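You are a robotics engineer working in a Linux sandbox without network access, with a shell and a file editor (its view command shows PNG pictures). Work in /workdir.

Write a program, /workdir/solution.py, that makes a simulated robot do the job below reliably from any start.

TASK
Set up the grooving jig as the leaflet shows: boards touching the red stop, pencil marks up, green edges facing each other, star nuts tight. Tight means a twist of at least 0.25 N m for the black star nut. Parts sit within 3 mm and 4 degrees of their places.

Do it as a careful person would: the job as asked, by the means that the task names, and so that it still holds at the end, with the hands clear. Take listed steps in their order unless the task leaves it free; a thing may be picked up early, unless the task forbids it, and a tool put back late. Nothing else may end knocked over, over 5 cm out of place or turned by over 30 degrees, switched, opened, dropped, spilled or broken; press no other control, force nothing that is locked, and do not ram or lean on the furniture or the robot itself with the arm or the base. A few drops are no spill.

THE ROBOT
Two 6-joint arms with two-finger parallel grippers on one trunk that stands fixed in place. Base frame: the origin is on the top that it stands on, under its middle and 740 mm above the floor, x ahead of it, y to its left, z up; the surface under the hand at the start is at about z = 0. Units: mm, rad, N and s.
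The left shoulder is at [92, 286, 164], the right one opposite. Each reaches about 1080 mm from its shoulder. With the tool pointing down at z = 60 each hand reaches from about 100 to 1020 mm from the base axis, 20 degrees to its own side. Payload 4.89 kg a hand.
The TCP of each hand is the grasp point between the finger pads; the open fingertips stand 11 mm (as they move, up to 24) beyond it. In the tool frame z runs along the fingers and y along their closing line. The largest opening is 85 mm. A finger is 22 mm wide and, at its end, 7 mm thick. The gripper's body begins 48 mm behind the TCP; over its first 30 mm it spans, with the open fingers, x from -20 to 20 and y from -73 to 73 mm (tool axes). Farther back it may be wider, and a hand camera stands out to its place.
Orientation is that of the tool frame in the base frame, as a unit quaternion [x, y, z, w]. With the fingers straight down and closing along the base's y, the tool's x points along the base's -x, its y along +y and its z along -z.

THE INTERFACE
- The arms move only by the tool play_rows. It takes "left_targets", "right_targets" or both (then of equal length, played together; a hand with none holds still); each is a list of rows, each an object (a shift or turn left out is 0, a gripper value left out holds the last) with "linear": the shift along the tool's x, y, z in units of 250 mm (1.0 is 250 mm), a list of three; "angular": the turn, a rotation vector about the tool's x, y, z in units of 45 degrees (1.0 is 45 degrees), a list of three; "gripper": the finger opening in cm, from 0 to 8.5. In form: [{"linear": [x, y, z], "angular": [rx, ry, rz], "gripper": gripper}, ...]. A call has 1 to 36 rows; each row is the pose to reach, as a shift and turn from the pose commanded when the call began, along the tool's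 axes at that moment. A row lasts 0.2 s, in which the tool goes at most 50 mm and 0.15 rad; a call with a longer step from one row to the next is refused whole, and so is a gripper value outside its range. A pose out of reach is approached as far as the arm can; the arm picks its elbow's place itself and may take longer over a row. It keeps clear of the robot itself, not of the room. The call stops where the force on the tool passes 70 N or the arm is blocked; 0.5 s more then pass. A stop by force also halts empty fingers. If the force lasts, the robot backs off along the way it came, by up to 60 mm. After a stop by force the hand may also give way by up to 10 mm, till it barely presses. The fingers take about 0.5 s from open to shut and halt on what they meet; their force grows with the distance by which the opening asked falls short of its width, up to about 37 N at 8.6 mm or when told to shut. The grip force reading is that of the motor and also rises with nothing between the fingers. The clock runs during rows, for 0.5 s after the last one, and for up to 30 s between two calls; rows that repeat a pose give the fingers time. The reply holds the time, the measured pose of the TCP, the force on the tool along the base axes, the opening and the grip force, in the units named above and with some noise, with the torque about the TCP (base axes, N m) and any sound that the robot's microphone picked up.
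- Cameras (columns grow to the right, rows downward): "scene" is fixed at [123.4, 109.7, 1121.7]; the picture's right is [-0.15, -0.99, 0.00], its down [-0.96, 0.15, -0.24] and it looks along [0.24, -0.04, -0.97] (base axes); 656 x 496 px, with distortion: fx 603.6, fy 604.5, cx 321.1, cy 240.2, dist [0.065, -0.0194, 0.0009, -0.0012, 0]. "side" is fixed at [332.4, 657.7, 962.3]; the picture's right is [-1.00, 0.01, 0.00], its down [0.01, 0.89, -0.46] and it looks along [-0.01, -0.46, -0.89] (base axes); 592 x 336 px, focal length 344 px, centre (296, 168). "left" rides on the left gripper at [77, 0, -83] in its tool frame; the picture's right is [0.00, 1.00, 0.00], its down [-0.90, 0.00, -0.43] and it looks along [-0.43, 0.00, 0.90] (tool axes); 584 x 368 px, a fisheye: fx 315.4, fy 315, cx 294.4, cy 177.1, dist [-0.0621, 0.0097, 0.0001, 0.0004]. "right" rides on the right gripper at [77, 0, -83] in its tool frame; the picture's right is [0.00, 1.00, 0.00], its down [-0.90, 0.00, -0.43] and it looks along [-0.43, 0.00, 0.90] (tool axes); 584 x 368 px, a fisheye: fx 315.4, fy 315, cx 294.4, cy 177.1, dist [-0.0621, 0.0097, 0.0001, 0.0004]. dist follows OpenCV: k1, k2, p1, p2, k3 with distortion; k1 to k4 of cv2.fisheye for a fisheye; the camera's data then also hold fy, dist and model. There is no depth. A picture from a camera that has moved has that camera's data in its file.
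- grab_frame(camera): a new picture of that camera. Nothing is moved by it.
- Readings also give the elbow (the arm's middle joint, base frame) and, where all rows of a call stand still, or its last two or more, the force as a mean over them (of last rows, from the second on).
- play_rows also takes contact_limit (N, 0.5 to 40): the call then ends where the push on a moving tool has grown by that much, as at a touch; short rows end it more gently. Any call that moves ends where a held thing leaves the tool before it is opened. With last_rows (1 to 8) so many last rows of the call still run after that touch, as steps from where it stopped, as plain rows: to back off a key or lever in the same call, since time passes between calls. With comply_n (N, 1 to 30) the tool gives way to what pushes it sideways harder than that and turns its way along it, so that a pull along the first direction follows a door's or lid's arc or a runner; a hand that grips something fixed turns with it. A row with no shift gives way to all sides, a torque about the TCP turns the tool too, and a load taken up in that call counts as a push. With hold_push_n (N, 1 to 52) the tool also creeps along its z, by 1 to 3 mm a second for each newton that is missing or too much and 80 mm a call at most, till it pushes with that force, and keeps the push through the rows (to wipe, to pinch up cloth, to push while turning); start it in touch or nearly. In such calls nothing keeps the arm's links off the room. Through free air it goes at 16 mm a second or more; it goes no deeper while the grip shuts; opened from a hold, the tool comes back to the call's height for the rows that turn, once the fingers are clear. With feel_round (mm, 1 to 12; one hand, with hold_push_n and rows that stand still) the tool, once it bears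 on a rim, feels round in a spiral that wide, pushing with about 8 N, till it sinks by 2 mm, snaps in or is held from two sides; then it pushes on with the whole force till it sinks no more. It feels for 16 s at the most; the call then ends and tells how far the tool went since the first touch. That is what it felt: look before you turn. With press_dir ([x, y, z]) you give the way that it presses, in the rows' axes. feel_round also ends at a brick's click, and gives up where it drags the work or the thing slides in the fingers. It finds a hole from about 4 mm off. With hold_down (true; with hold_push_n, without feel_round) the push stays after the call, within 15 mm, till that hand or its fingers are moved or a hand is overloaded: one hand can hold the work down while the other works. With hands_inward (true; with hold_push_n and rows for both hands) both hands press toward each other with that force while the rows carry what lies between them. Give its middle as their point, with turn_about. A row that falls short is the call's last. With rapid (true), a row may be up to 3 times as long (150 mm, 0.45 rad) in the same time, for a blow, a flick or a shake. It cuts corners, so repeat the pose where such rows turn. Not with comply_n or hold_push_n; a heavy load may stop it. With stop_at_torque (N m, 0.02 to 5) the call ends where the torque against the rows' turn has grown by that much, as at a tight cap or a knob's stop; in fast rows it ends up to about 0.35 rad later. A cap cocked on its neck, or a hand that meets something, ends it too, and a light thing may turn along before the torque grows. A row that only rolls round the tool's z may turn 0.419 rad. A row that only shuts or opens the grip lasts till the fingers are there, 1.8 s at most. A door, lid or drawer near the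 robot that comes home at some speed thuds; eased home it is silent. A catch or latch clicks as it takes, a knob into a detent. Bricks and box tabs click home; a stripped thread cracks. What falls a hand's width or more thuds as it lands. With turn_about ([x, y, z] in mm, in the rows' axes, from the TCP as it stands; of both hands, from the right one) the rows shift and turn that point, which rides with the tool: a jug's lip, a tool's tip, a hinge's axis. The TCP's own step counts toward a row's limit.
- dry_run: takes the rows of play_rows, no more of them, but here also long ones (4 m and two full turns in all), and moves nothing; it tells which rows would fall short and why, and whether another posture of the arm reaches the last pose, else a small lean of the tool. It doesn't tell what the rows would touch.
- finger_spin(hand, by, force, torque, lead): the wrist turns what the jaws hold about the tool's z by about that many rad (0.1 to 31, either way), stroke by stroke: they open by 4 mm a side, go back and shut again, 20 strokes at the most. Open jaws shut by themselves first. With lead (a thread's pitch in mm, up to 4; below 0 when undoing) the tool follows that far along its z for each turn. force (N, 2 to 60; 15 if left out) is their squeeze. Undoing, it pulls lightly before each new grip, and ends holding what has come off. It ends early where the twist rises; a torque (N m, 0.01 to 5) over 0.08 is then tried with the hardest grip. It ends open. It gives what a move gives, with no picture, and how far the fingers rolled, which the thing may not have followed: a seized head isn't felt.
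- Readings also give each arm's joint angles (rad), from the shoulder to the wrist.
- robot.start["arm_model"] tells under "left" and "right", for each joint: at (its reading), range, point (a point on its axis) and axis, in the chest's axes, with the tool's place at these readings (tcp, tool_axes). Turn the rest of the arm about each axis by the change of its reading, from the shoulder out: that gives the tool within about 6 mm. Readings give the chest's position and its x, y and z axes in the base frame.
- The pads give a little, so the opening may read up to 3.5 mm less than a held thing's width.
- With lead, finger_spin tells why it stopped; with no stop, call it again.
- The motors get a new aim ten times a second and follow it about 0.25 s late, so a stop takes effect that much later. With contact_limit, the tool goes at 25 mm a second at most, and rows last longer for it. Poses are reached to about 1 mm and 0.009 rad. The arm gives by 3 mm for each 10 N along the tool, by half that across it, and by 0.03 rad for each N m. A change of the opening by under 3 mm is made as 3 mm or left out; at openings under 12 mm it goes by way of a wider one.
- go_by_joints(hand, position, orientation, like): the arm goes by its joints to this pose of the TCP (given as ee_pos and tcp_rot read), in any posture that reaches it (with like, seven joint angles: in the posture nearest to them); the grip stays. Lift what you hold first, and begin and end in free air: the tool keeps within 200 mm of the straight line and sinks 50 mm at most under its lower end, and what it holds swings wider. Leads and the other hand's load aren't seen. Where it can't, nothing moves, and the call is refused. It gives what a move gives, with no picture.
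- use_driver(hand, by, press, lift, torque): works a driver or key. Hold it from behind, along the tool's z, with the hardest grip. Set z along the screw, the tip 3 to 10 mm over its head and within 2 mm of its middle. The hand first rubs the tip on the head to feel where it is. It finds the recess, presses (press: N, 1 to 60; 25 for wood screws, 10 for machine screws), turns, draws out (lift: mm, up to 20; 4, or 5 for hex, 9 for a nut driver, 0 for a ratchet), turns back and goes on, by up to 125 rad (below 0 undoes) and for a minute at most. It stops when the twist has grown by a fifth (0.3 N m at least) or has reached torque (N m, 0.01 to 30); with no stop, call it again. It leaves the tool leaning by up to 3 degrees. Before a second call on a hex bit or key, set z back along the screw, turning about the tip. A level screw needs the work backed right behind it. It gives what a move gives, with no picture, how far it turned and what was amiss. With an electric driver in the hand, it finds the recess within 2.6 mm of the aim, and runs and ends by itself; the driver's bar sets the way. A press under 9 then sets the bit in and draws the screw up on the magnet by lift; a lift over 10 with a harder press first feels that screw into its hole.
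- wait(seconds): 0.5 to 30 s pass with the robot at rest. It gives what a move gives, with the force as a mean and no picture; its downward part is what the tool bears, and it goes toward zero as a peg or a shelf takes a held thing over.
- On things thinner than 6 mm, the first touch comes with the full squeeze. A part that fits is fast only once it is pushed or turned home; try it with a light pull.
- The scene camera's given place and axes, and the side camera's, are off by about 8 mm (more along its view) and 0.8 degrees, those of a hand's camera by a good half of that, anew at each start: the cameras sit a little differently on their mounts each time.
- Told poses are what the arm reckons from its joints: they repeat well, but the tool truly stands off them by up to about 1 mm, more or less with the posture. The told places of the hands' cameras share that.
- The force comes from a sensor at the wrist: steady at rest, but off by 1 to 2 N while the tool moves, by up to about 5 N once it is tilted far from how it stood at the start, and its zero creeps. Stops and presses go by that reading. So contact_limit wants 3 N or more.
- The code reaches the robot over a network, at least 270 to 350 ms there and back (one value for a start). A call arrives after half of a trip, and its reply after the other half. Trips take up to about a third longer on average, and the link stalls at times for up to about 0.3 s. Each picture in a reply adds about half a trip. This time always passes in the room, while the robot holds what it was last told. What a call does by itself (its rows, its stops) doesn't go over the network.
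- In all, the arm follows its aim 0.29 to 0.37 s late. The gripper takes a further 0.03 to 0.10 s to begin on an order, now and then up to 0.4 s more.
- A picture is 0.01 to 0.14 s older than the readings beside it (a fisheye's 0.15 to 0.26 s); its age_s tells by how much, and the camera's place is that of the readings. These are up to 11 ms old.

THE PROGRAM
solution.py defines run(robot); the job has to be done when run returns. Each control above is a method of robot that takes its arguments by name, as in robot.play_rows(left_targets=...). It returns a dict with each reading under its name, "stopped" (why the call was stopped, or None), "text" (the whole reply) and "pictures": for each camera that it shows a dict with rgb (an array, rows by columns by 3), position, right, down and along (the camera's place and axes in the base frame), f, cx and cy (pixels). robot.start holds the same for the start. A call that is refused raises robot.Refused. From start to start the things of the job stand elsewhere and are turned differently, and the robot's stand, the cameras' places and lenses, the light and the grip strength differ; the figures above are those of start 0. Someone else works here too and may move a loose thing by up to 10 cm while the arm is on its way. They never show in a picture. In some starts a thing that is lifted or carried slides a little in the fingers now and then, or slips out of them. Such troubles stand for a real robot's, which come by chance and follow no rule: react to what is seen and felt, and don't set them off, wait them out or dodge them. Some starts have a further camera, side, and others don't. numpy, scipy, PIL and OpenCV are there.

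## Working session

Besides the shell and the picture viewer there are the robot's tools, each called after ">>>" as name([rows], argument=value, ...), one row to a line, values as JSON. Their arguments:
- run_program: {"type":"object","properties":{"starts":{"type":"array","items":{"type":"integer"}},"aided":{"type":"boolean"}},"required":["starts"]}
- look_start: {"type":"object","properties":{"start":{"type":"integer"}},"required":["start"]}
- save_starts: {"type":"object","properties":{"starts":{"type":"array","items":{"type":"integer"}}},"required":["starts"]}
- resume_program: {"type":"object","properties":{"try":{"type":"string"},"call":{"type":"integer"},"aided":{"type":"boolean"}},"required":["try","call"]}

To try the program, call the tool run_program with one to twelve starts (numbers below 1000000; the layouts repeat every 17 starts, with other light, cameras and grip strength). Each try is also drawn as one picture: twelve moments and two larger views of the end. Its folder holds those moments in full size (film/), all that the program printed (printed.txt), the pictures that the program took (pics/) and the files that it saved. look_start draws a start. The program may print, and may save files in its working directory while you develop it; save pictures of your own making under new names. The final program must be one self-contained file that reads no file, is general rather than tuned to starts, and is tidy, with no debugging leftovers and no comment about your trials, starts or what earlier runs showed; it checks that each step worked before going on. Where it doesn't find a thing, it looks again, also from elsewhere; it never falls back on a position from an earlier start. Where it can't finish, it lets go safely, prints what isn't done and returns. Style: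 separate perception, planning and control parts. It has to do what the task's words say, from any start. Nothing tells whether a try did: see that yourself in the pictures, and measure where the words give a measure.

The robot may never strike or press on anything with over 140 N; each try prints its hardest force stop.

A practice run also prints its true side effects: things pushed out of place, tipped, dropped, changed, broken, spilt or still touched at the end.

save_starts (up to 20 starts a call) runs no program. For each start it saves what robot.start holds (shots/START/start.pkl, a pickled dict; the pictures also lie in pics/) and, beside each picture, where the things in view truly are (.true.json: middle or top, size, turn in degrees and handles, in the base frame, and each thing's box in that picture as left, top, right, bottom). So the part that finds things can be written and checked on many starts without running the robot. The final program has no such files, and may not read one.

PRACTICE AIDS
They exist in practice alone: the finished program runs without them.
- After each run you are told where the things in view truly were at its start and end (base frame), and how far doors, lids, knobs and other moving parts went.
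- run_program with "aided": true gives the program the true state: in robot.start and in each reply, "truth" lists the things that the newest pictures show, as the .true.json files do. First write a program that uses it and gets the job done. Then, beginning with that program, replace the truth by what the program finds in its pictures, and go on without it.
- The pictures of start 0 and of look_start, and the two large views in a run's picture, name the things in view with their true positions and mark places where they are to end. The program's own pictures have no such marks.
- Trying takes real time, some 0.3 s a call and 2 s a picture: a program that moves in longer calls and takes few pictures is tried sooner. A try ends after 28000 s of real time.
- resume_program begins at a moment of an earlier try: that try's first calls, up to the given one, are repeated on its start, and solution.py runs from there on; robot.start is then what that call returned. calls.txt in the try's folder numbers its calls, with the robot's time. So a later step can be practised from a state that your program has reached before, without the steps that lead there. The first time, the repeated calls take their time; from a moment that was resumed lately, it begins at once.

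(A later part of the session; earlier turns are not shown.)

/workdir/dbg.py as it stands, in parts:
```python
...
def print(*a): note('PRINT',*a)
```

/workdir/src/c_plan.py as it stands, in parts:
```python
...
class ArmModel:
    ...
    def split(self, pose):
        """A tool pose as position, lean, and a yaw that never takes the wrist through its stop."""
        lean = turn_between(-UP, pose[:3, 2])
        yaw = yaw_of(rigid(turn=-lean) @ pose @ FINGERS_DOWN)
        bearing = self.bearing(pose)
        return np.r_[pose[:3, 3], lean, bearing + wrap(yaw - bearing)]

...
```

```bash
cd /workdir && cat exp_w2.py; cat t_pinch.py; python3 t_pinch.py 2>/dev/null | tail -40; grep -h "RES\|PINCH" runs/018*/log.txt | cut -c1-150 | head -70
```

```text
def run(robot):
    import builtins
    INJ_MAX.clear(); INJ_MAX['washer']=5
    globals()['INJ_P']=0.45
    try:
        job=Job(robot); job.scene.slots=[Slot(WASHER,level(*s[:2],2),tuple(np.arange(12)*np.pi/6)) for s in STUDS]
        job.board_faults=lambda: []
        Scout.HEIGHTS={HARDWARE_BOARD:(9,),WASHER:(19,3,35,47)}
        real=leaflet_slots()
        ts=Scout.take_stock
        def take_stock(self,p):
            own=self.scene.slots; self.scene.slots=own+[s for s in real if s.kind is not WASHER]
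            self.HEIGHTS={BOARD:(16,),STRIP:(16,),RAIL:(12,),HARDWARE_BOARD:(9,),NUT:(18,),WASHER:(19,3,35,47)}
            ts(self,p); self.scene.slots=own
        Scout.take_stock=take_stock
        job.do()
    except Exception: note(_tb.format_exc()); builtins.print(_tb.format_exc()[-500:])
import glob,re,sys,numpy as np
from solution import *
num=r'(-?\d+\.\d+)'
P=re.compile('<%s %s %s y%s t%s>'%((num,)*5))
for f in sorted(glob.glob('runs/01[7-9]*/log.txt')+glob.glob('runs/02*/log.txt')):
    if len(sys.argv)>1 and not re.search(sys.argv[1],f): continue
    L=open(f).read().split('\n')
    for k,l in enumerate(L):
        if l.startswith('> take') and 'washer' in l:
            w0,h=[list(map(float,m)) for m in P.findall(l)[:2]]
            if h[4]>170 : continue
            blk=[]
            for m in L[k+1:k+60]:
                if m.startswith('> take') or m.startswith('PRINT'): blk.append(m); break
                blk.append(m)
            ma=[m for m in blk if 'measure_again' in m]
            if len(ma)<2 or 'None' in ma[-1]: continue
            w=np.array(list(map(float,P.findall(ma[1])[-1])))
            i=blk.index(ma[1]); calls=[m for m in blk[i:] if m.startswith('  #') and 'look' not in m]
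            if len(calls)<3: continue
            t=np.array(list(map(float,P.findall(calls[1])[0])))
            gap=float(re.search(r'gap (\S+) (\S+)',calls[2]).group(1))
            # sign of the lean from the side on which the washer lies
            yaw=np.radians(t[3]); fw=-heading(yaw)
            lean=np.radians(180-t[4])*np.sign(-(w[:2]-t[:2])@heading(yaw)[:2]-0.0001) 
            best=None
            for s in (1,-1):
                T=tool_pose(t[:3],yaw+np.pi,s*np.radians(180-t[4])); c=carry(T,(-s*11,0,23.5)); 
                d=c-w[:3]
                if best is None or length(d[:2])<length(best[1][:2]): best=(s,d,T)
            s,d,T=best
            held=[m for m in blk[i:] if 'refit_round' in m]; hh=''
            if held:
                j=blk.index(held[0]); tt=np.array(list(map(float,P.findall(blk[j-1])[0]))); ww=np.array(list(map(float,P.findall(held[0])[-1])))
                T2=tool_pose(tt[:3],np.radians(tt[3])+np.pi,s*np.radians(180-tt[4])); c2=carry(T2,(-s*11,0,23.8)); e=c2-ww[:3]
                hh='held: along %.1f up %.1f tilt %.0f'%(e@heading(np.radians(tt[3])+np.pi),e[2],ww[4])
            end=blk[-1]; res='OK' if not end.startswith('PRINT') or 'INJ' in end or 'set up' in end else 'MISS' if 'get hold' in end else 'LEFT' if 'left the' in end else end[6:40]
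            print(f[5:16],l.split('(')[1][0],'pitch %3.0f'%(s*(180-t[4])),'wz %.1f'%w[2],'along %.1f across %.1f cz %.1f'%(d@heading(yaw+np.pi),d@heading(yaw+np.pi/2),d[2]),'gap',gap,res,hh)
017_start7/ l pitch -42 wz 3.0 along -16.4 across -0.2 cz 12.3 gap 13.6 MISS 
017_start7/ r pitch -42 wz 3.0 along -15.8 across 0.2 cz 11.9 gap 13.9 MISS 
017_start84 l pitch -35 wz 3.1 along -17.8 across 0.1 cz 9.5 gap 22.1 OK held: along -16.5 up 8.3 tilt 5
017_start84 r pitch -35 wz 2.5 along -17.7 across 0.2 cz 10.0 gap 14.5 MISS 
019_start94 r pitch -40 wz 19.7 along -16.5 across 0.5 cz 9.1 gap 23.9 OK held: along -16.6 up 8.3 tilt 5
020_start87 r pitch -40 wz 19.7 along -17.0 across 0.6 cz 11.1 gap 22.1 OK held: along -13.9 up 11.6 tilt 5
020_start88 l pitch -40 wz 12.0 along -16.5 across 0.1 cz 10.4 gap 22.0 OK held: along -16.8 up 10.3 tilt 8
020_start97 r pitch -40 wz 2.9 along -16.5 across -0.1 cz 11.5 gap 22.0 OK held: along -16.6 up 11.1 tilt 5
020_start98 l pitch -40 wz 19.3 along -16.3 across 0.4 cz 11.4 gap 22.4 OK held: along -15.9 up 11.2 tilt 6
020_start98 l pitch  -0 wz 15.6 along -3.4 across 0.5 cz -3.3 gap 22.4 OK held: along -3.1 up -3.6 tilt 24
021_start10 l pitch -40 wz 48.9 along -16.9 across 0.4 cz 11.1 gap 22.4 OK held: along -16.6 up 10.8 tilt 7
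021_start10 l pitch -40 wz 49.2 along -16.8 across -0.4 cz 10.9 gap 17.9 MISS 
021_start10 l pitch -40 wz 49.2 along -17.1 across 0.4 cz 11.2 gap 17.7 MISS 
021_start10 l pitch -40 wz 49.2 along -17.1 across 0.5 cz 11.2 gap 22.1 OK held: along -12.8 up 9.2 tilt 6
021_start10 l pitch -40 wz 49.3 along -16.4 across -0.0 cz 10.8 gap 16.9 MISS 
021_start10 r pitch -40 wz 49.0 along -16.9 across 0.2 cz 11.1 gap 22.4 OK held: along -16.4 up 11.0 tilt 7
021_start11 r pitch -40 wz 20.4 along -16.9 across 0.2 cz 9.6 gap 22.4 OK held: along -16.6 up 8.9 tilt 6
021_start89 r pitch -40 wz 49.2 along -16.6 across 0.2 cz 10.8 gap 22.7 LEFT held: along -16.2 up 10.4 tilt 6
021_start89 r pitch -40 wz 3.4 along -16.3 across -0.3 cz 10.5 gap 15.7 MISS 
021_start96 l pitch -40 wz 11.7 along -16.4 across -0.4 cz 11.0 gap 22.4 LEFT held: along -16.6 up 11.8 tilt 6
021_start96 l pitch -40 wz 3.5 along -16.4 across -0.1 cz 10.6 gap 17.2 MISS 
021_start96 l pitch -40 wz 20.4 along -17.0 across -0.4 cz 10.6 gap 22.4 LEFT 
021_start96 l pitch -40 wz 12.7 along -15.8 across -0.3 cz 11.0 gap 17.2 MISS 
021_start96 l pitch -40 wz 12.0 along -16.8 across 0.0 cz 11.3 gap 22.4 LEFT held: along -14.4 up 10.3 tilt 6
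021_start96 l pitch -40 wz 19.5 along -17.0 across -0.1 cz 8.4 gap 23.6 OK held: along -17.3 up 7.7 tilt 8
021_start96 l pitch -40 wz 3.2 along -17.0 across -0.1 cz 10.9 gap 22.4 LEFT 
021_start96 l pitch -40 wz 3.1 along -16.6 across 0.1 cz 11.0 gap 22.4 OK held: along -16.2 up 10.5 tilt 6
021_start96 l pitch -40 wz 3.0 along -14.8 across 0.4 cz 11.1 gap 18.4 MISS 
021_start96 l pitch -40 wz 2.9 along -16.0 across 0.1 cz 11.1 gap 22.4 LEFT 
021_start96 l pitch  22 wz 3.1 along 17.8 across -0.0 cz 5.8 gap 15.6 MISS 
021_start96 l pitch -30 wz 2.7 along -16.4 across 0.0 cz 8.3 gap 17.2 MISS 
021_start96 l pitch -30 wz 2.6 along -18.5 across -0.0 cz 8.4 gap 17.2 MISS 
021_start96 l pitch  22 wz 2.7 along 17.5 across -0.4 cz 5.5 gap 18.4 MISS 
021_start99 l pitch -40 wz 19.5 along -16.0 across -0.7 cz 10.6 gap 22.3 OK held: along -16.4 up 10.0 tilt 6
021_start99 l pitch -50 wz 2.9 along -11.7 across -0.2 cz 14.1 gap 22.1 OK held: along -11.6 up 14.2 tilt 2
024_start99 l pitch -40 wz 20.4 along -16.6 across -0.0 cz 10.8 gap 22.3 OK held: along -16.2 up 11.2 tilt 6
027_start13 r pitch -44 wz 15.8 along -15.5 across 0.0 cz 11.4 gap 42.5 MISS 
027_start13 l pitch -40 wz 12.2 along -16.7 across 0.5 cz 10.9 gap 22.3 OK held: along -16.8 up 11.2 tilt 7
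027_start14 r pitch -40 wz 48.5 along -16.7 across 0.8 cz 11.6 gap 22.4 OK held: along -15.6 up 11.0 tilt 8
028_start14 l pitch -40 wz 3.5 along -17.1 across -0.9 cz 10.6 gap 22.0 OK held: along -17.2 up 10.3 tilt 7
RES -50 -1.5 14 -3.0 30 -0.1 1.7 9.1 2.1 10.8 0 14.3 0 0
RES 30 -0.5 19 -1.5 27 0.1 0.4 7.0 2.1 15.9 0 19.2 0 0
RES 30 -0.5 22 -3.0 27 0.2 0.6 3.4 0.2 22.4 1 22.4 1 1
RES 30 0.3 14 -1.5 30 -0.1 0.5 0.5 0.5 21.9 32 21.9 1 1
RES -35 -1.5 21 0.0 27 0.1 2.3 5.6 0.2 21.9 4 21.9 1 1
RES 30 0.3 14 0.0 27 0.1 0.3 0.2 0.3 21.9 32 21.9 1 1
RES 0 0.3 19 -3.0 27 0.2 0.7 5.7 2.2 19.2 2 18.9 0 0
RES -50 0.3 21 -3.0 30 0.0 -1.0 -0.2 0.3 21.9 8 21.9 1 1
RES 0 -1.5 22 -3.0 27 0.3 3.1 6.6 0.3 21.9 3 21.9 1 0
RES -30 0.3 19 -3.0 27 0.2 0.0 -0.3 0.3 21.9 18 21.9 1 1
RES 20 -1.5 14 -1.5 30 -0.1 2.9 5.4 0.5 21.9 36 21.9 1 1
RES -35 -1.5 14 -1.5 27 0.1 5.6 5.2 0.5 21.9 32 21.9 1 1
RES -35 0.7 22 1.5 30 -0.0 -0.2 -1.0 1.0 21.9 1 21.9 1 1
RES -50 -0.5 14 -3.0 27 0.0 -1.0 2.5 0.2 21.9 40 21.9 1 1
RES 30 -1.5 14 1.5 30 0.1 4.7 4.7 0.5 21.9 37 21.9 1 1
RES -42 0.3 21 -1.5 27 0.1 -0.4 0.0 0.3 21.9 5 21.9 1 1
RES -42 0.7 21 3.0 30 -0.1 -1.0 -0.7 1.0 21.9 4 21.9 1 0
RES 35 0.3 19 -3.0 30 0.1 0.2 4.8 1.9 16.7 2 18.9 0 0
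RES -42 -0.5 22 1.5 30 -0.1 -0.4 3.0 0.5 18.9 0 21.9 0 0
RES -20 -1.5 19 1.5 27 -0.0 3.0 2.2 2.2 18.9 0 18.9 0 0
RES -30 -0.5 19 -3.0 30 -0.0 3.0 3.2 0.3 22.7 17 18.9 0 0
RES -20 0.7 19 -3.0 30 -0.2 0.1 2.8 2.1 19.2 0 19.2 0 0
RES 35 0.3 21 -3.0 30 -0.0 0.3 2.0 0.7 21.6 0 21.3 0 0
RES -35 0.7 14 -3.0 30 -0.0 -0.6 4.2 2.3 14.0 1 14.0 0 0
RES -20 0.3 21 -3.0 27 0.2 0.6 1.4 0.3 21.3 0 21.3 0 0
RES -20 0.3 21 0.0 30 0.1 0.2 0.4 0.5 23.5 18 23.5 0 0
RES 0 0.7 22 -1.5 30 -0.2 0.3 2.0 1.8 21.9 0 21.9 0 0
RES 0 0.3 22 0.0 27 0.1 0.2 4.3 1.7 21.3 2 20.8 0 0
RES -20 0.7 22 3.0 27 0.1 0.4 0.5 1.1 21.9 0 21.9 0 0
RES 0 0.7 14 0.0 27 0.3 0.4 5.3 2.4 14.0 0 14.0 0 0
RES 30 0.3 21 1.5 30 0.2 0.5 0.3 0.3 21.9 3 21.9 1 1
RES -50 -0.5 19 -1.5 27 0.0 -0.4 2.5 0.2 21.9 20 21.9 1 1
RES -42 0.3 19 3.0 27 0.0 -0.7 -0.7 0.2 21.9 19 21.9 1 1
RES -30 0.7 21 1.5 30 -0.2 -0.2 0.0 0.8 21.9 3 21.9 1 1
RES 0 -0.5 19 -3.0 30 -0.1 1.4 1.2 2.6 19.2 0 19.2 0 0
RES 0 0.3 21 0.0 30 0.2 0.6 2.3 0.4 21.9 1 21.3 0 0
RES 35 0.3 21 1.5 27 -0.0 0.0 0.8 0.2 21.9 2 21.9 1 1
RES -20 0.3 21 0.0 27 0.1 0.7 1.0 0.3 21.9 4 21.9 1 1
RES 20 -0.5 22 3.0 30 0.1 0.4 3.7 0.5 21.9 1 21.9 1 1
RES -42 0.7 21 3.0 30 -0.1 -1.1 -1.3 1.1 21.9 4 20.8 0 0
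RES 0 -0.5 14 -1.5 30 0.2 1.0 9.4 2.4 13.5 0 13.5 0 0
RES 30 0.3 14 1.5 30 0.1 0.3 0.4 0.5 21.9 32 21.9 1 1
RES -30 0.3 19 3.0 30 -0.0 0.0 -0.9 0.5 21.9 18 21.9 1 1
RES 0 0.7 14 0.0 27 0.2 0.1 5.2 2.2 13.5 0 13.5 0 0
RES 0 0.3 14 3.0 27 0.3 0.7 6.5 2.2 13.5 1 13.5 0 0
RES 30 0.7 14 3.0 27 0.3 -0.1 2.5 2.3 13.5 0 13.5 0 0
RES 20 0.7 22 1.5 27 0.4 0.7 0.6 0.5 21.9 1 21.6 0 0
RES 20 -0.5 21 0.0 30 0.2 0.7 3.2 0.4 22.4 3 21.9 1 1
RES 20 0.7 14 -3.0 27 0.1 0.0 2.6 2.2 13.5 0 13.5 0 0
RES 0 -0.5 21 -1.5 27 0.0 3.0 6.5 2.0 20.5 3 19.7 0 0
RES 0 -0.5 19 1.5 30 0.0 0.7 8.2 2.3 19.7 3 18.9 0 0
RES -50 0.3 19 -3.0 30 0.0 -1.1 -0.6 0.3 21.9 19 21.9 1 1
RES -30 0.7 22 -3.0 27 -0.1 -0.5 -0.1 1.1 22.0 0 22.0 0 0
RES 0 -1.5 19 3.0 27 0.0 2.8 9.1 1.8 19.6 2 19.2 0 0
RES 20 -1.5 21 1.5 27 0.1 3.3 2.4 0.1 22.0 3 22.0 1 1
RES 0 -0.5 14 1.5 27 0.0 0.7 8.0 2.5 13.6 0 13.6 0 0
RES 35 0.3 21 3.0 30 -0.1 2.0 2.7 0.4 22.0 4 22.0 1 1
RES 0 -1.5 21 1.5 27 0.3 3.1 7.5 1.2 21.2 1 20.8 0 0
RES 30 -0.5 19 -1.5 30 -0.1 1.4 4.0 0.5 22.0 18 22.0 1 1
RES -20 -1.5 19 -3.0 27 0.1 2.8 5.3 0.2 22.0 19 22.0 1 1
RES 0 0.7 14 0.0 27 0.2 0.9 4.0 2.3 13.6 0 13.6 0 0
RES -30 0.7 19 0.0 27 -0.0 -0.6 0.1 0.7 21.6 18 21.6 1 1
RES -30 -1.5 14 -1.5 27 -0.0 2.7 5.0 0.3 22.0 25 22.0 1 1
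RES -20 -0.5 21 1.5 30 -0.3 1.9 3.6 0.6 22.0 3 22.0 1 1
RES -42 -1.5 22 0.0 30 -0.3 1.7 6.4 0.4 22.0 4 22.0 1 1
RES -20 -0.5 21 0.0 30 -0.2 0.4 2.5 0.5 22.0 3 22.0 1 1
RES 35 -0.5 19 3.0 27 -0.1 4.1 4.3 0.2 22.0 18 22.0 1 1
RES -30 0.3 19 -3.0 30 -0.3 -0.8 -0.4 0.5 22.0 18 22.0 1 1
RES 20 0.7 22 -1.5 30 -0.1 0.8 0.8 0.7 22.0 0 21.6 0 0
RES 35 0.3 21 -1.5 30 -0.0 1.5 2.9 0.4 22.0 3 22.0 1 1
```

```bash
cd /workdir && cat exp_w.py; grep -n "def tip_reach" -A6 src/a_head.py; grep -n "def tool_pose" -A6 src/a_head.py; python3 - <<'E'
import glob,numpy as np
R=np.array([list(map(float,l.split()[1:])) for f in glob.glob('/workdir/runs/018*/log.txt') for l in open(f) if l.startswith('RES')])
print(len(R),glob.glob('/workdir/runs/018*'))
R=R[abs(R[:,0])>=30]
for c,n in enumerate(['pitch','press','ask','along','open']):
    print(n,[(v,int((R[:,c]==v).sum()),round(R[R[:,c]==v,-1].mean(),2)) for v in np.unique(R[:,c])])
E
```

```text
def run(robot):
    import builtins
    try:
        job=Job(robot); w=job.worker; sc=w.scene; pl=w.planner
        w.get_bearings()
        rng=np.random.default_rng(int(robot.start['pictures']['left']['rgb'].astype(int).sum()))
        def tru(near):
            ws=[t for t in w.rig.reply.get('truth',[]) if 'washer' in t['name']]
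            ws=[t for t in ws if length(np.array(t['centre'][:2])-near[:2])<90]
            return min(ws,key=lambda t:length(np.array(t['centre'][:2])-near[:2]))['centre'] if ws else None
        for _ in range(4):
          if w.rig.reply['time_s']>1150: break
          slot=sc.slots_of(WASHER)[0]; places=[sc.jig@slot.pose@level(yaw=t) for t in slot.turns]
          part=pl.handiest(sc.loose(WASHER),places); w.examine(part)
          grip=pl.transfer(part,places)[0]; hand=w.take(grip)
          w.set_down(hand,pl.resting_place(grip)); part.pose[2,3]=2
          w.examine(part); yaw0=None; bad=0
          while w.rig.reply['time_s']<1250 and bad<6:
           try:
            pitch=rng.choice([-30,-40,-40,-50]); off=rng.choice([-3,-1.2,-0.3]); ask=rng.choice([21,19.5,17.5,13]); dx=rng.choice([-2,0,2]); start=30
            pr=np.radians(pitch); corner=-np.sign(pitch)*11
            def G(yaw): return tool_pose(part.middle*(1,1,0)+dx*heading(yaw),yaw,pr)@rigid((corner,0,-tip_reach(24)))
            for yaw in ([] if yaw0 is None else [yaw0])+list(np.radians((0,45,-45,90,-90,135,-135,180))):
                if pl.reaches(hand.side,shifted(G(yaw),4*UP),start,part): break
            else: bad+=1; continue
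            yaw0=yaw
            w.travel(hand,shifted(G(yaw),30*UP),start)
            p=measure_again(WASHER,hand.look(),part.pose)
            if p is None:
                t=tru(part.middle); bad+=1
                if t is None: note('PRINT lost'); break
                part.pose=level(t[0],t[1],2); continue
            bad=0; part.pose=level(*p[:2,3],2); goal=G(yaw)
            hand.move(shifted(goal,5*UP))
            hand.feel(shifted(goal,-4*UP),step=2)
            z0=hand.pose[2,3]
            hand.play([shifted(hand.aim,off*UP)]*2); f1=hand.read('force')[2]
            hand.play([hand.aim]*2,ask); z1=hand.pose[2,3]; f2=hand.read('force')[2]; g1=hand.gap; gf=hand.read('grip_force')
            up=shifted(hand.aim,26*UP)
            hand.play(hand.arm.rows_through([hand.aim,up],25,0.1)); hand.look(); t1=tru(part.middle)
            held1=t1 is not None and t1[2]>12; held2=False
            if held1:
                a=shifted(up,35*UP+8*heading(yaw)); b=shifted(up,35*UP-8*heading(yaw))
                s=hand.play(([a,a,b,b,up,up]*6)[:36]) or hand.play([up]*15); hand.look(); t1=tru(part.middle)
                held2=t1 is not None and t1[2]>12
                if held2: hand.play(hand.arm.rows_through([hand.aim,shifted(goal,1.5*UP)],10,0.1)); hand.set_gap(30)
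            if not held2 and t1 is not None and length(np.array(t1[:2])-part.middle[:2])>2: part.pose=level(t1[0],t1[1],2)
            note('RES',hand.side[0],pitch,off,ask,dx,'%.1f %.1f %.1f %.1f %.1f %.0f'%(z0-goal[2,3],f1,f2,z1-z0,g1,gf),int(held1),int(held2))
           except Setback as e: note('PRINT',e); hand.rise(30); bad+=1
          sc.parts.remove(part); hand.rise(80)
    except Exception: note(_tb.format_exc()); builtins.print(_tb.format_exc()[-500:])
108:def tip_reach(gap):
109-    """How far the fingertips stand beyond the TCP at this opening."""
110-    return float(np.interp(gap, (0, 10, 24, 36, 52, 70, 85), (23.8, 24.0, 23.7, 22.9, 20.5, 15.8, 11.3)))
111-
112-
113-def slant_of(tool):
114-    """How far the fingers point away from straight down."""
103:def tool_pose(position, yaw=0.0, pitch=0.0):
104-    """Fingers down; the camera looks toward `yaw`, and `pitch` lifts the fingers that way."""
105-    return rigid(position, (0, 0, yaw)) @ rigid(turn=(0, -pitch, 0)) @ FINGERS_DOWN
106-
107-
108-def tip_reach(gap):
109-    """How far the fingertips stand beyond the TCP at this opening."""
199 ['/workdir/runs/018_start7', '/workdir/runs/018_start4', '/workdir/runs/018_start21', '/workdir/runs/018_start38']
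pitch [(np.float64(-50.0), 17, np.float64(0.82)), (np.float64(-42.0), 23, np.float64(0.78)), (np.float64(-35.0), 19, np.float64(0.79)), (np.float64(-30.0), 18, np.float64(0.83)), (np.float64(30.0), 13, np.float64(0.69)), (np.float64(35.0), 18, np.float64(0.78))]
press [(np.float64(-1.5), 23, np.float64(0.87)), (np.float64(-0.5), 28, np.float64(0.86)), (np.float64(0.3), 33, np.float64(0.91)), (np.float64(0.7), 24, np.float64(0.46))]
ask [(np.float64(14.0), 32, np.float64(0.88)), (np.float64(19.0), 30, np.float64(0.8)), (np.float64(21.0), 26, np.float64(0.73)), (np.float64(22.0), 20, np.float64(0.7))]
along [(np.float64(-3.0), 27, np.float64(0.67)), (np.float64(-1.5), 23, np.float64(0.91)), (np.float64(0.0), 18, np.float64(0.94)), (np.float64(1.5), 24, np.float64(0.75)), (np.float64(3.0), 16, np.float64(0.69))]
open [(np.float64(27.0), 46, np.float64(0.78)), (np.float64(30.0), 62, np.float64(0.79))]
```

```bash
cd /workdir && grep -l "^RES [lr]" runs/*/log.txt; python3 - <<'E'
import glob,numpy as np
rows=[(f.split('/')[-2],l.split()) for f in glob.glob('/workdir/runs/02*/log.txt') for l in open(f) if l.startswith('RES')]
R=np.array([list(map(float,r[1][2:])) for r in rows]); runs=np.array([r[0] for r in rows])
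print(len(R)); 
for r in np.unique(runs): print(r,(runs==r).sum(),R[runs==r,-2:].mean(0).round(2),'maxgrip',R[runs==r,-3].max())
for c,n in enumerate(['pitch','press','ask','along']):
    print(n,[(float(v),int((R[:,c]==v).sum()),R[R[:,c]==v,-2:].mean(0).round(2).tolist()) for v in np.unique(R[:,c])])
for r in rows:
    if r[1][-1]=='0': print(r[0],*r[1])
E
for r in 021_start96 021_start89; do grep -E "PRINT" runs/$r/log.txt | cut -c1-100 | head -30; done
```

```text
runs/024_start102/log.txt
runs/024_start84/log.txt
102
024_start102 58 [0.4  0.38] maxgrip 43.0
024_start84 44 [0.77 0.73] maxgrip 19.0
pitch [(-50.0, 36, [0.47, 0.47]), (-40.0, 43, [0.63, 0.6]), (-30.0, 23, [0.57, 0.48])]
press [(-3.0, 34, [0.71, 0.71]), (-1.2, 34, [0.38, 0.35]), (-0.3, 34, [0.59, 0.53])]
ask [(13.0, 28, [0.64, 0.57]), (17.5, 28, [0.54, 0.5]), (19.5, 22, [0.59, 0.59]), (21.0, 24, [0.46, 0.46])]
along [(-2.0, 33, [0.64, 0.58]), (0.0, 37, [0.59, 0.59]), (2.0, 32, [0.44, 0.41])]
024_start102 RES r -40 -3.0 21.0 2 -0.0 10.6 1.8 0.2 21.3 0 0 0
024_start102 RES r -50 -0.3 21.0 0 0.0 1.2 2.1 0.5 22.4 40 0 0
024_start102 RES r -50 -1.2 21.0 -2 -0.1 4.2 4.8 0.2 22.4 2 0 0
024_start102 RES r -30 -0.3 13.0 -2 -0.2 1.4 3.8 0.5 22.1 42 1 0
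024_start102 RES r -40 -0.3 13.0 2 -0.0 1.7 2.9 0.5 12.7 0 0 0
024_start102 RES r -40 -3.0 21.0 2 -0.3 10.1 11.1 0.5 22.4 2 0 0
024_start102 RES r -40 -1.2 13.0 -2 0.1 3.6 6.2 0.4 22.1 41 0 0
024_start102 RES r -50 -0.3 21.0 2 -0.2 1.1 2.4 0.3 22.1 5 0 0
024_start102 RES r -40 -1.2 13.0 -2 -0.2 4.4 7.4 0.4 22.1 39 0 0
024_start102 RES r -50 -1.2 17.5 2 -0.4 3.6 8.4 0.6 22.1 27 0 0
024_start102 RES r -30 -0.3 19.5 0 -0.0 0.7 4.3 0.5 22.1 16 0 0
024_start102 RES r -40 -1.2 13.0 0 -0.0 3.6 4.9 0.4 22.1 34 0 0
024_start102 RES r -50 -0.3 21.0 2 -0.2 1.5 1.7 0.4 22.1 5 0 0
024_start102 RES r -50 -1.2 13.0 0 0.1 4.8 7.2 0.0 22.1 35 0 0
024_start102 RES r -50 -1.2 13.0 -2 -0.2 3.7 7.4 0.3 22.1 42 0 0
024_start102 RES r -50 -1.2 21.0 -2 -0.2 4.6 6.8 0.4 22.1 4 0 0
024_start102 RES r -30 -3.0 13.0 2 -0.1 9.4 11.4 0.6 22.1 39 0 0
024_start102 RES r -40 -3.0 13.0 -2 -0.1 10.4 9.7 0.4 22.1 40 0 0
024_start102 RES r -40 -1.2 17.5 2 -0.0 3.7 6.6 0.3 22.1 27 0 0
024_start102 RES r -30 -0.3 21.0 0 -0.1 0.5 3.2 0.5 22.1 3 0 0
024_start102 RES r -30 -1.2 21.0 2 -0.0 3.7 4.3 0.5 22.1 4 0 0
024_start102 RES r -30 -0.3 17.5 -2 -0.1 0.6 2.9 0.4 22.1 24 0 0
024_start102 RES r -40 -3.0 19.5 2 -0.1 10.6 9.7 0.3 22.1 21 0 0
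024_start102 RES r -30 -0.3 17.5 2 -0.2 0.9 3.7 0.7 22.1 21 0 0
024_start102 RES r -50 -0.3 17.5 0 -0.3 0.9 3.0 0.4 22.1 24 0 0
024_start102 RES r -40 -3.0 17.5 -2 -0.3 10.0 9.1 0.6 22.1 24 0 0
024_start102 RES r -30 -1.2 19.5 -2 -0.1 2.9 5.4 0.4 22.1 21 0 0
024_start102 RES r -40 -1.2 17.5 0 -0.3 3.2 6.4 0.4 22.1 27 0 0
024_start102 RES r -40 -1.2 17.5 0 -0.0 4.2 6.3 0.1 22.1 26 0 0
024_start102 RES r -50 -3.0 19.5 2 -0.1 9.8 9.7 0.3 22.1 21 0 0
024_start102 RES r -50 -0.3 17.5 0 -0.1 1.3 4.1 0.2 22.1 24 0 0
024_start102 RES r -40 -1.2 19.5 2 -0.1 4.0 7.1 0.4 22.1 17 0 0
024_start102 RES r -30 -1.2 21.0 2 -0.0 2.8 4.5 0.5 22.1 1 0 0
024_start102 RES r -50 -1.2 21.0 0 -0.1 4.0 1.0 0.5 22.1 3 0 0
024_start102 RES r -50 -1.2 13.0 0 0.0 4.3 7.2 0.2 22.1 42 0 0
024_start102 RES r -50 -0.3 17.5 -2 -0.1 3.4 4.1 0.4 22.1 27 0 0
024_start84 RES r -50 -3.0 19.5 2 -0.3 9.3 9.4 0.8 20.8 2 0 0
024_start84 RES r -30 -1.2 21.0 -2 -0.1 2.5 3.7 0.4 20.8 0 0 0
024_start84 RES r -30 -1.2 17.5 2 -0.1 2.6 6.5 0.5 20.8 6 0 0
024_start84 RES r -50 -3.0 19.5 2 -0.2 9.1 7.8 0.6 21.4 2 0 0
024_start84 RES r -50 -0.3 17.5 0 0.0 -0.8 3.1 0.3 20.1 3 0 0
024_start84 RES r -50 -3.0 13.0 0 0.1 9.2 8.8 0.4 9.2 3 0 0
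024_start84 RES r -50 -1.2 21.0 0 -0.1 2.8 3.7 0.4 23.1 4 0 0
024_start84 RES r -40 -0.3 19.5 2 -0.0 -0.9 0.8 0.4 22.1 6 0 0
024_start84 RES r -40 -1.2 13.0 -2 -0.0 2.5 4.1 0.4 22.1 17 1 0
024_start84 RES r -40 -1.2 17.5 0 0.1 2.9 6.1 0.3 22.8 18 0 0
024_start84 RES r -40 -0.3 19.5 -2 -0.1 -0.7 1.0 0.5 22.4 4 0 0
024_start84 RES r -30 -0.3 17.5 2 -0.0 -0.5 3.0 0.4 22.1 18 1 0
PRINT board 1: INJECTED drop
PRINT fence strip 2: INJECTED drop
PRINT guide rail 1: INJECTED drop
PRINT washer 1: INJECTED drop
PRINT washer 1: stopped in row 1 (left hand): the held thing left the tool; the commanded pose is no
PRINT washer 1: the fingers did not get hold of the washer
PRINT washer 1: stopped in row 5 (left hand): the held thing left the tool; the commanded pose is no
PRINT washer 1: the fingers did not get hold of the washer
PRINT washer 1: stopped in row 3 (left hand): the held thing left the tool; the commanded pose is no
PRINT washer 4: stopped in row 3 (left hand): the held thing left the tool; the commanded pose is no
PRINT washer 4: INJECTED drop
PRINT washer 4: the fingers did not get hold of the washer
PRINT washer 4: stopped in row 5 (left hand): the held thing left the tool; the commanded pose is no
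PRINT washer 4: the fingers did not get hold of the washer
PRINT washer 4: the fingers did not get hold of the washer
PRINT washer 4: the washer is not where it was
PRINT washer 4: the fingers did not get hold of the washer
PRINT washer 4: the fingers did not get hold of the washer
PRINT Not done: washer 4, star nut 1, star nut 2, star nut 3, star nut 4, the last check
PRINT cpu 414 s, 310 MB
PRINT board 1: the fingers did not get hold of the board
PRINT board 1: the fingers did not get hold of the board
PRINT board 1: INJECTED drop
PRINT fence strip 2: INJECTED drop
PRINT guide rail 1: INJECTED drop
PRINT washer 3: INJECTED drop
PRINT washer 3: INJECTED drop
PRINT washer 3: the washer is not where it was
PRINT washer 3: stopped in row 20 (right hand): the held thing left the tool; the commanded pose is 
PRINT washer 3: the washer is not where it was
PRINT washer 3: there is no free way for the arm
PRINT washer 3: there is no free way for the arm
PRINT washer 3: the fingers did not get hold of the washer
PRINT washer 3: there is no free way for the arm
PRINT Not done: washer 3, washer 4, star nut 1, star nut 2, star nut 3, star nut 4, the last check
PRINT cpu 422 s, 309 MB
```

```bash
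cd /workdir && awk '/^  #[0-9]+/{n=$1} /^RES|PRINT|^> (take|set_down)/{print n,$0}' runs/024_start102/log.txt | cut -c1-110
```

```text
#43 > take Grip(right washer<495.28 146.20 18.93 y45.47 t0.00> hold<0.00 0.00 19.20 y-60.00 t180.00> o42)
#52 > set_down right, <540.00 -192.00 6.50 y-120.39 t0.00>
#75 RES r -40 -0.3 13.0 0 0.1 1.7 3.7 0.5 22.4 41 1 1
#88 RES r -40 -3.0 13.0 -2 -0.3 10.1 13.0 0.6 22.4 42 1 1
#96 RES r -40 -3.0 21.0 2 -0.0 10.6 1.8 0.2 21.3 0 0 0
#104 RES r -50 -0.3 21.0 0 0.0 1.2 2.1 0.5 22.4 40 0 0
#117 RES r -30 -1.2 17.5 -2 -0.1 3.8 7.3 0.4 22.4 22 1 1
#125 RES r -50 -1.2 21.0 -2 -0.1 4.2 4.8 0.2 22.4 2 0 0
#138 RES r -50 -3.0 17.5 2 -0.4 10.5 10.2 0.5 22.4 28 1 1
#151 RES r -30 -0.3 21.0 2 -0.0 1.1 4.0 0.5 22.1 3 1 1
#164 RES r -30 -0.3 13.0 -2 -0.1 1.5 4.2 0.4 22.1 43 1 1
#177 RES r -40 -3.0 19.5 0 -0.2 9.7 9.7 0.3 22.4 16 1 1
#190 RES r -40 -0.3 13.0 0 -0.2 1.0 4.3 0.4 22.1 42 1 1
#203 RES r -40 -3.0 19.5 -2 -0.1 10.8 9.5 0.2 22.1 16 1 1
#216 RES r -50 -0.3 13.0 2 0.0 1.9 5.5 0.4 22.1 42 1 1
#229 RES r -40 -0.3 21.0 0 0.2 1.9 2.6 0.3 22.1 5 1 1
#242 RES r -40 -0.3 17.5 -2 -0.1 1.4 4.3 0.5 22.1 23 1 1
#255 RES r -50 -3.0 21.0 -2 -0.1 12.2 2.2 0.2 22.1 9 1 1
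#268 RES r -40 -0.3 13.0 2 -0.1 1.7 3.5 0.4 22.1 35 1 1
#281 RES r -40 -3.0 17.5 2 -0.1 11.5 11.6 0.3 22.1 25 1 1
#294 RES r -50 -3.0 21.0 -2 -0.1 12.0 12.8 0.2 22.1 3 1 1
#307 RES r -30 -3.0 19.5 0 -0.3 9.9 10.5 0.7 22.1 20 1 1
#320 RES r -50 -0.3 17.5 -2 0.0 1.9 5.4 0.3 22.1 24 1 1
#333 RES r -50 -1.2 19.5 -2 -0.2 5.1 7.8 0.2 22.1 21 1 1
#346 RES r -50 -1.2 17.5 -2 -0.1 4.6 7.5 0.2 22.1 25 1 1
#359 RES r -50 -0.3 17.5 0 -0.3 1.7 4.6 0.3 22.1 24 1 1
#372 RES r -40 -1.2 21.0 0 -0.1 4.1 5.3 0.6 22.1 3 1 1
#382 RES r -30 -0.3 13.0 -2 -0.2 1.4 3.8 0.5 22.1 42 1 0
#390 RES r -40 -0.3 13.0 2 -0.0 1.7 2.9 0.5 12.7 0 0 0
#392 PRINT lost
#398 > take Grip(right washer<494.87 101.97 19.70 y46.52 t0.00> hold<0.00 0.00 19.20 y-60.00 t180.00> o42)
#407 > set_down right, <540.00 -192.00 6.50 y-29.93 t0.00>
#425 RES r -40 -3.0 21.0 2 -0.3 10.1 11.1 0.5 22.4 2 0 0
#433 RES r -40 -1.2 13.0 -2 0.1 3.6 6.2 0.4 22.1 41 0 0
#441 RES r -50 -0.3 21.0 2 -0.2 1.1 2.4 0.3 22.1 5 0 0
#449 RES r -40 -1.2 13.0 -2 -0.2 4.4 7.4 0.4 22.1 39 0 0
#457 RES r -50 -1.2 17.5 2 -0.4 3.6 8.4 0.6 22.1 27 0 0
#465 RES r -30 -0.3 19.5 0 -0.0 0.7 4.3 0.5 22.1 16 0 0
#473 RES r -40 -1.2 13.0 0 -0.0 3.6 4.9 0.4 22.1 34 0 0
#481 RES r -50 -0.3 21.0 2 -0.2 1.5 1.7 0.4 22.1 5 0 0
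#489 RES r -50 -1.2 13.0 0 0.1 4.8 7.2 0.0 22.1 35 0 0
#497 RES r -50 -1.2 13.0 -2 -0.2 3.7 7.4 0.3 22.1 42 0 0
#505 RES r -50 -1.2 21.0 -2 -0.2 4.6 6.8 0.4 22.1 4 0 0
#513 RES r -30 -3.0 13.0 2 -0.1 9.4 11.4 0.6 22.1 39 0 0
#521 RES r -40 -3.0 13.0 -2 -0.1 10.4 9.7 0.4 22.1 40 0 0
#529 RES r -40 -1.2 17.5 2 -0.0 3.7 6.6 0.3 22.1 27 0 0
#537 RES r -30 -0.3 21.0 0 -0.1 0.5 3.2 0.5 22.1 3 0 0
#545 RES r -30 -1.2 21.0 2 -0.0 3.7 4.3 0.5 22.1 4 0 0
#553 RES r -30 -0.3 17.5 -2 -0.1 0.6 2.9 0.4 22.1 24 0 0
#561 RES r -40 -3.0 19.5 2 -0.1 10.6 9.7 0.3 22.1 21 0 0
#569 RES r -30 -0.3 17.5 2 -0.2 0.9 3.7 0.7 22.1 21 0 0
#577 RES r -50 -0.3 17.5 0 -0.3 0.9 3.0 0.4 22.1 24 0 0
#585 RES r -40 -3.0 17.5 -2 -0.3 10.0 9.1 0.6 22.1 24 0 0
#593 RES r -30 -1.2 19.5 -2 -0.1 2.9 5.4 0.4 22.1 21 0 0
#601 RES r -40 -1.2 17.5 0 -0.3 3.2 6.4 0.4 22.1 27 0 0
#609 RES r -40 -1.2 17.5 0 -0.0 4.2 6.3 0.1 22.1 26 0 0
#617 RES r -50 -3.0 19.5 2 -0.1 9.8 9.7 0.3 22.1 21 0 0
#625 RES r -50 -0.3 17.5 0 -0.1 1.3 4.1 0.2 22.1 24 0 0
#633 RES r -40 -1.2 19.5 2 -0.1 4.0 7.1 0.4 22.1 17 0 0
#641 RES r -30 -1.2 21.0 2 -0.0 2.8 4.5 0.5 22.1 1 0 0
#649 RES r -50 -1.2 21.0 0 -0.1 4.0 1.0 0.5 22.1 3 0 0
#657 RES r -50 -1.2 13.0 0 0.0 4.3 7.2 0.2 22.1 42 0 0
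#665 RES r -50 -0.3 17.5 -2 -0.1 3.4 4.1 0.4 22.1 27 0 0
```

```bash
cd /workdir && python3 - <<'E'
import glob,numpy as np
def rd(r): return np.array([list(map(float,l.split()[2:])) for l in open('/workdir/runs/%s/log.txt'%r) if l.startswith('RES')])
for name,R in (('84',rd('024_start84')),('102',rd('024_start102')[:27])):
    print(name,len(R))
    for c,n in enumerate(['pitch','press','ask','along']):
        print('  ',n,[(float(v),'%d/%d'%(R[R[:,c]==v,-1].sum(),(R[:,c]==v).sum())) for v in np.unique(R[:,c])])
print(rd('024_start84')[:,[0,1,2,3,8,9,11]].tolist())
E
```

```text
84 44
   pitch [(-50.0, '9/14'), (-40.0, '16/20'), (-30.0, '7/10')]
   press [(-3.0, '16/19'), (-1.2, '8/13'), (-0.3, '8/12')]
   ask [(13.0, '10/12'), (17.5, '7/11'), (19.5, '9/13'), (21.0, '6/8')]
   along [(-2.0, '9/12'), (0.0, '15/19'), (2.0, '8/13')]
102 27
   pitch [(-50.0, '8/10'), (-40.0, '10/12'), (-30.0, '4/5')]
   press [(-3.0, '8/9'), (-1.2, '4/5'), (-0.3, '10/13')]
   ask [(13.0, '6/8'), (17.5, '7/7'), (19.5, '4/4'), (21.0, '5/8')]
   along [(-2.0, '10/12'), (0.0, '7/8'), (2.0, '5/7')]
[[-50.0, -3.0, 19.5, 2.0, 20.8, 2.0, 0.0], [-30.0, -1.2, 21.0, -2.0, 20.8, 0.0, 0.0], [-30.0, -1.2, 17.5, 2.0, 20.8, 6.0, 0.0], [-50.0, -3.0, 19.5, 2.0, 21.4, 2.0, 0.0], [-50.0, -0.3, 17.5, 0.0, 20.1, 3.0, 0.0], [-50.0, -3.0, 13.0, 0.0, 9.2, 3.0, 0.0], [-50.0, -1.2, 21.0, 0.0, 23.1, 4.0, 0.0], [-50.0, -0.3, 13.0, 0.0, 22.4, 16.0, 1.0], [-40.0, -3.0, 19.5, 2.0, 22.4, 3.0, 1.0], [-40.0, -0.3, 19.5, 2.0, 22.1, 6.0, 0.0], [-50.0, -3.0, 13.0, 0.0, 22.4, 17.0, 1.0], [-40.0, -0.3, 17.5, 0.0, 22.4, 19.0, 1.0], [-50.0, -0.3, 19.5, -2.0, 22.1, 5.0, 1.0], [-30.0, -0.3, 21.0, -2.0, 22.1, 2.0, 1.0], [-40.0, -1.2, 17.5, -2.0, 22.1, 19.0, 1.0], [-30.0, -3.0, 21.0, 0.0, 22.1, 4.0, 1.0], [-40.0, -1.2, 13.0, -2.0, 22.1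, 17.0, 0.0], [-40.0, -1.2, 17.5, 0.0, 22.8, 18.0, 0.0], [-40.0, -0.3, 19.5, -2.0, 22.4, 4.0, 0.0], [-30.0, -3.0, 13.0, 2.0, 22.4, 18.0, 1.0], [-40.0, -1.2, 19.5, 0.0, 22.1, 4.0, 1.0], [-40.0, -3.0, 19.5, 0.0, 22.1, 4.0, 1.0], [-40.0, -3.0, 13.0, 2.0, 22.1, 16.0, 1.0], [-40.0, -3.0, 19.5, 0.0, 22.1, 3.0, 1.0], [-40.0, -1.2, 19.5, -2.0, 22.1, 6.0, 1.0], [-40.0, -0.3, 19.5, 2.0, 22.1, 4.0, 1.0], [-40.0, -3.0, 17.5, 2.0, 22.1, 19.0, 1.0], [-40.0, -1.2, 13.0, 0.0, 22.1, 18.0, 1.0], [-40.0, -3.0, 13.0, -2.0, 22.1, 17.0, 1.0], [-50.0, -0.3, 19.5, 0.0, 22.1, 4.0, 1.0], [-30.0, -1.2, 13.0, 2.0, 22.1, 17.0, 1.0], [-30.0, -3.0, 17.5, -2.0, 22.1, 18.0, 1.0], [-50.0, -1.2, 21.0, 0.0, 22.1, 4.0, 1.0], [-40.0, -3.0, 21.0, 0.0, 22.1, 4.0, 1.0], [-50.0, -3.0, 13.0, 0.0, 22.1, 17.0, 1.0], [-50.0, -3.0, 17.5, 2.0, 22.1, 19.0, 1.0], [-30.0, -3.0, 13.0, -2.0, 22.1, 19.0, 1.0], [-30.0, -0.3, 17.5, 2.0, 22.1, 18.0, 0.0], [-40.0, -0.3, 21.0, 0.0, 22.4, 2.0, 1.0], [-50.0, -1.2, 13.0, 0.0, 22.4, 19.0, 1.0], [-40.0, -0.3, 17.5, 2.0, 22.4, 18.0, 1.0], [-50.0, -3.0, 19.5, 0.0, 22.4, 4.0, 1.0], [-40.0, -3.0, 17.5, -2.0, 22.4, 19.0, 1.0], [-30.0, -1.2, 21.0, -2.0, 22.4, 4.0, 1.0]]
```

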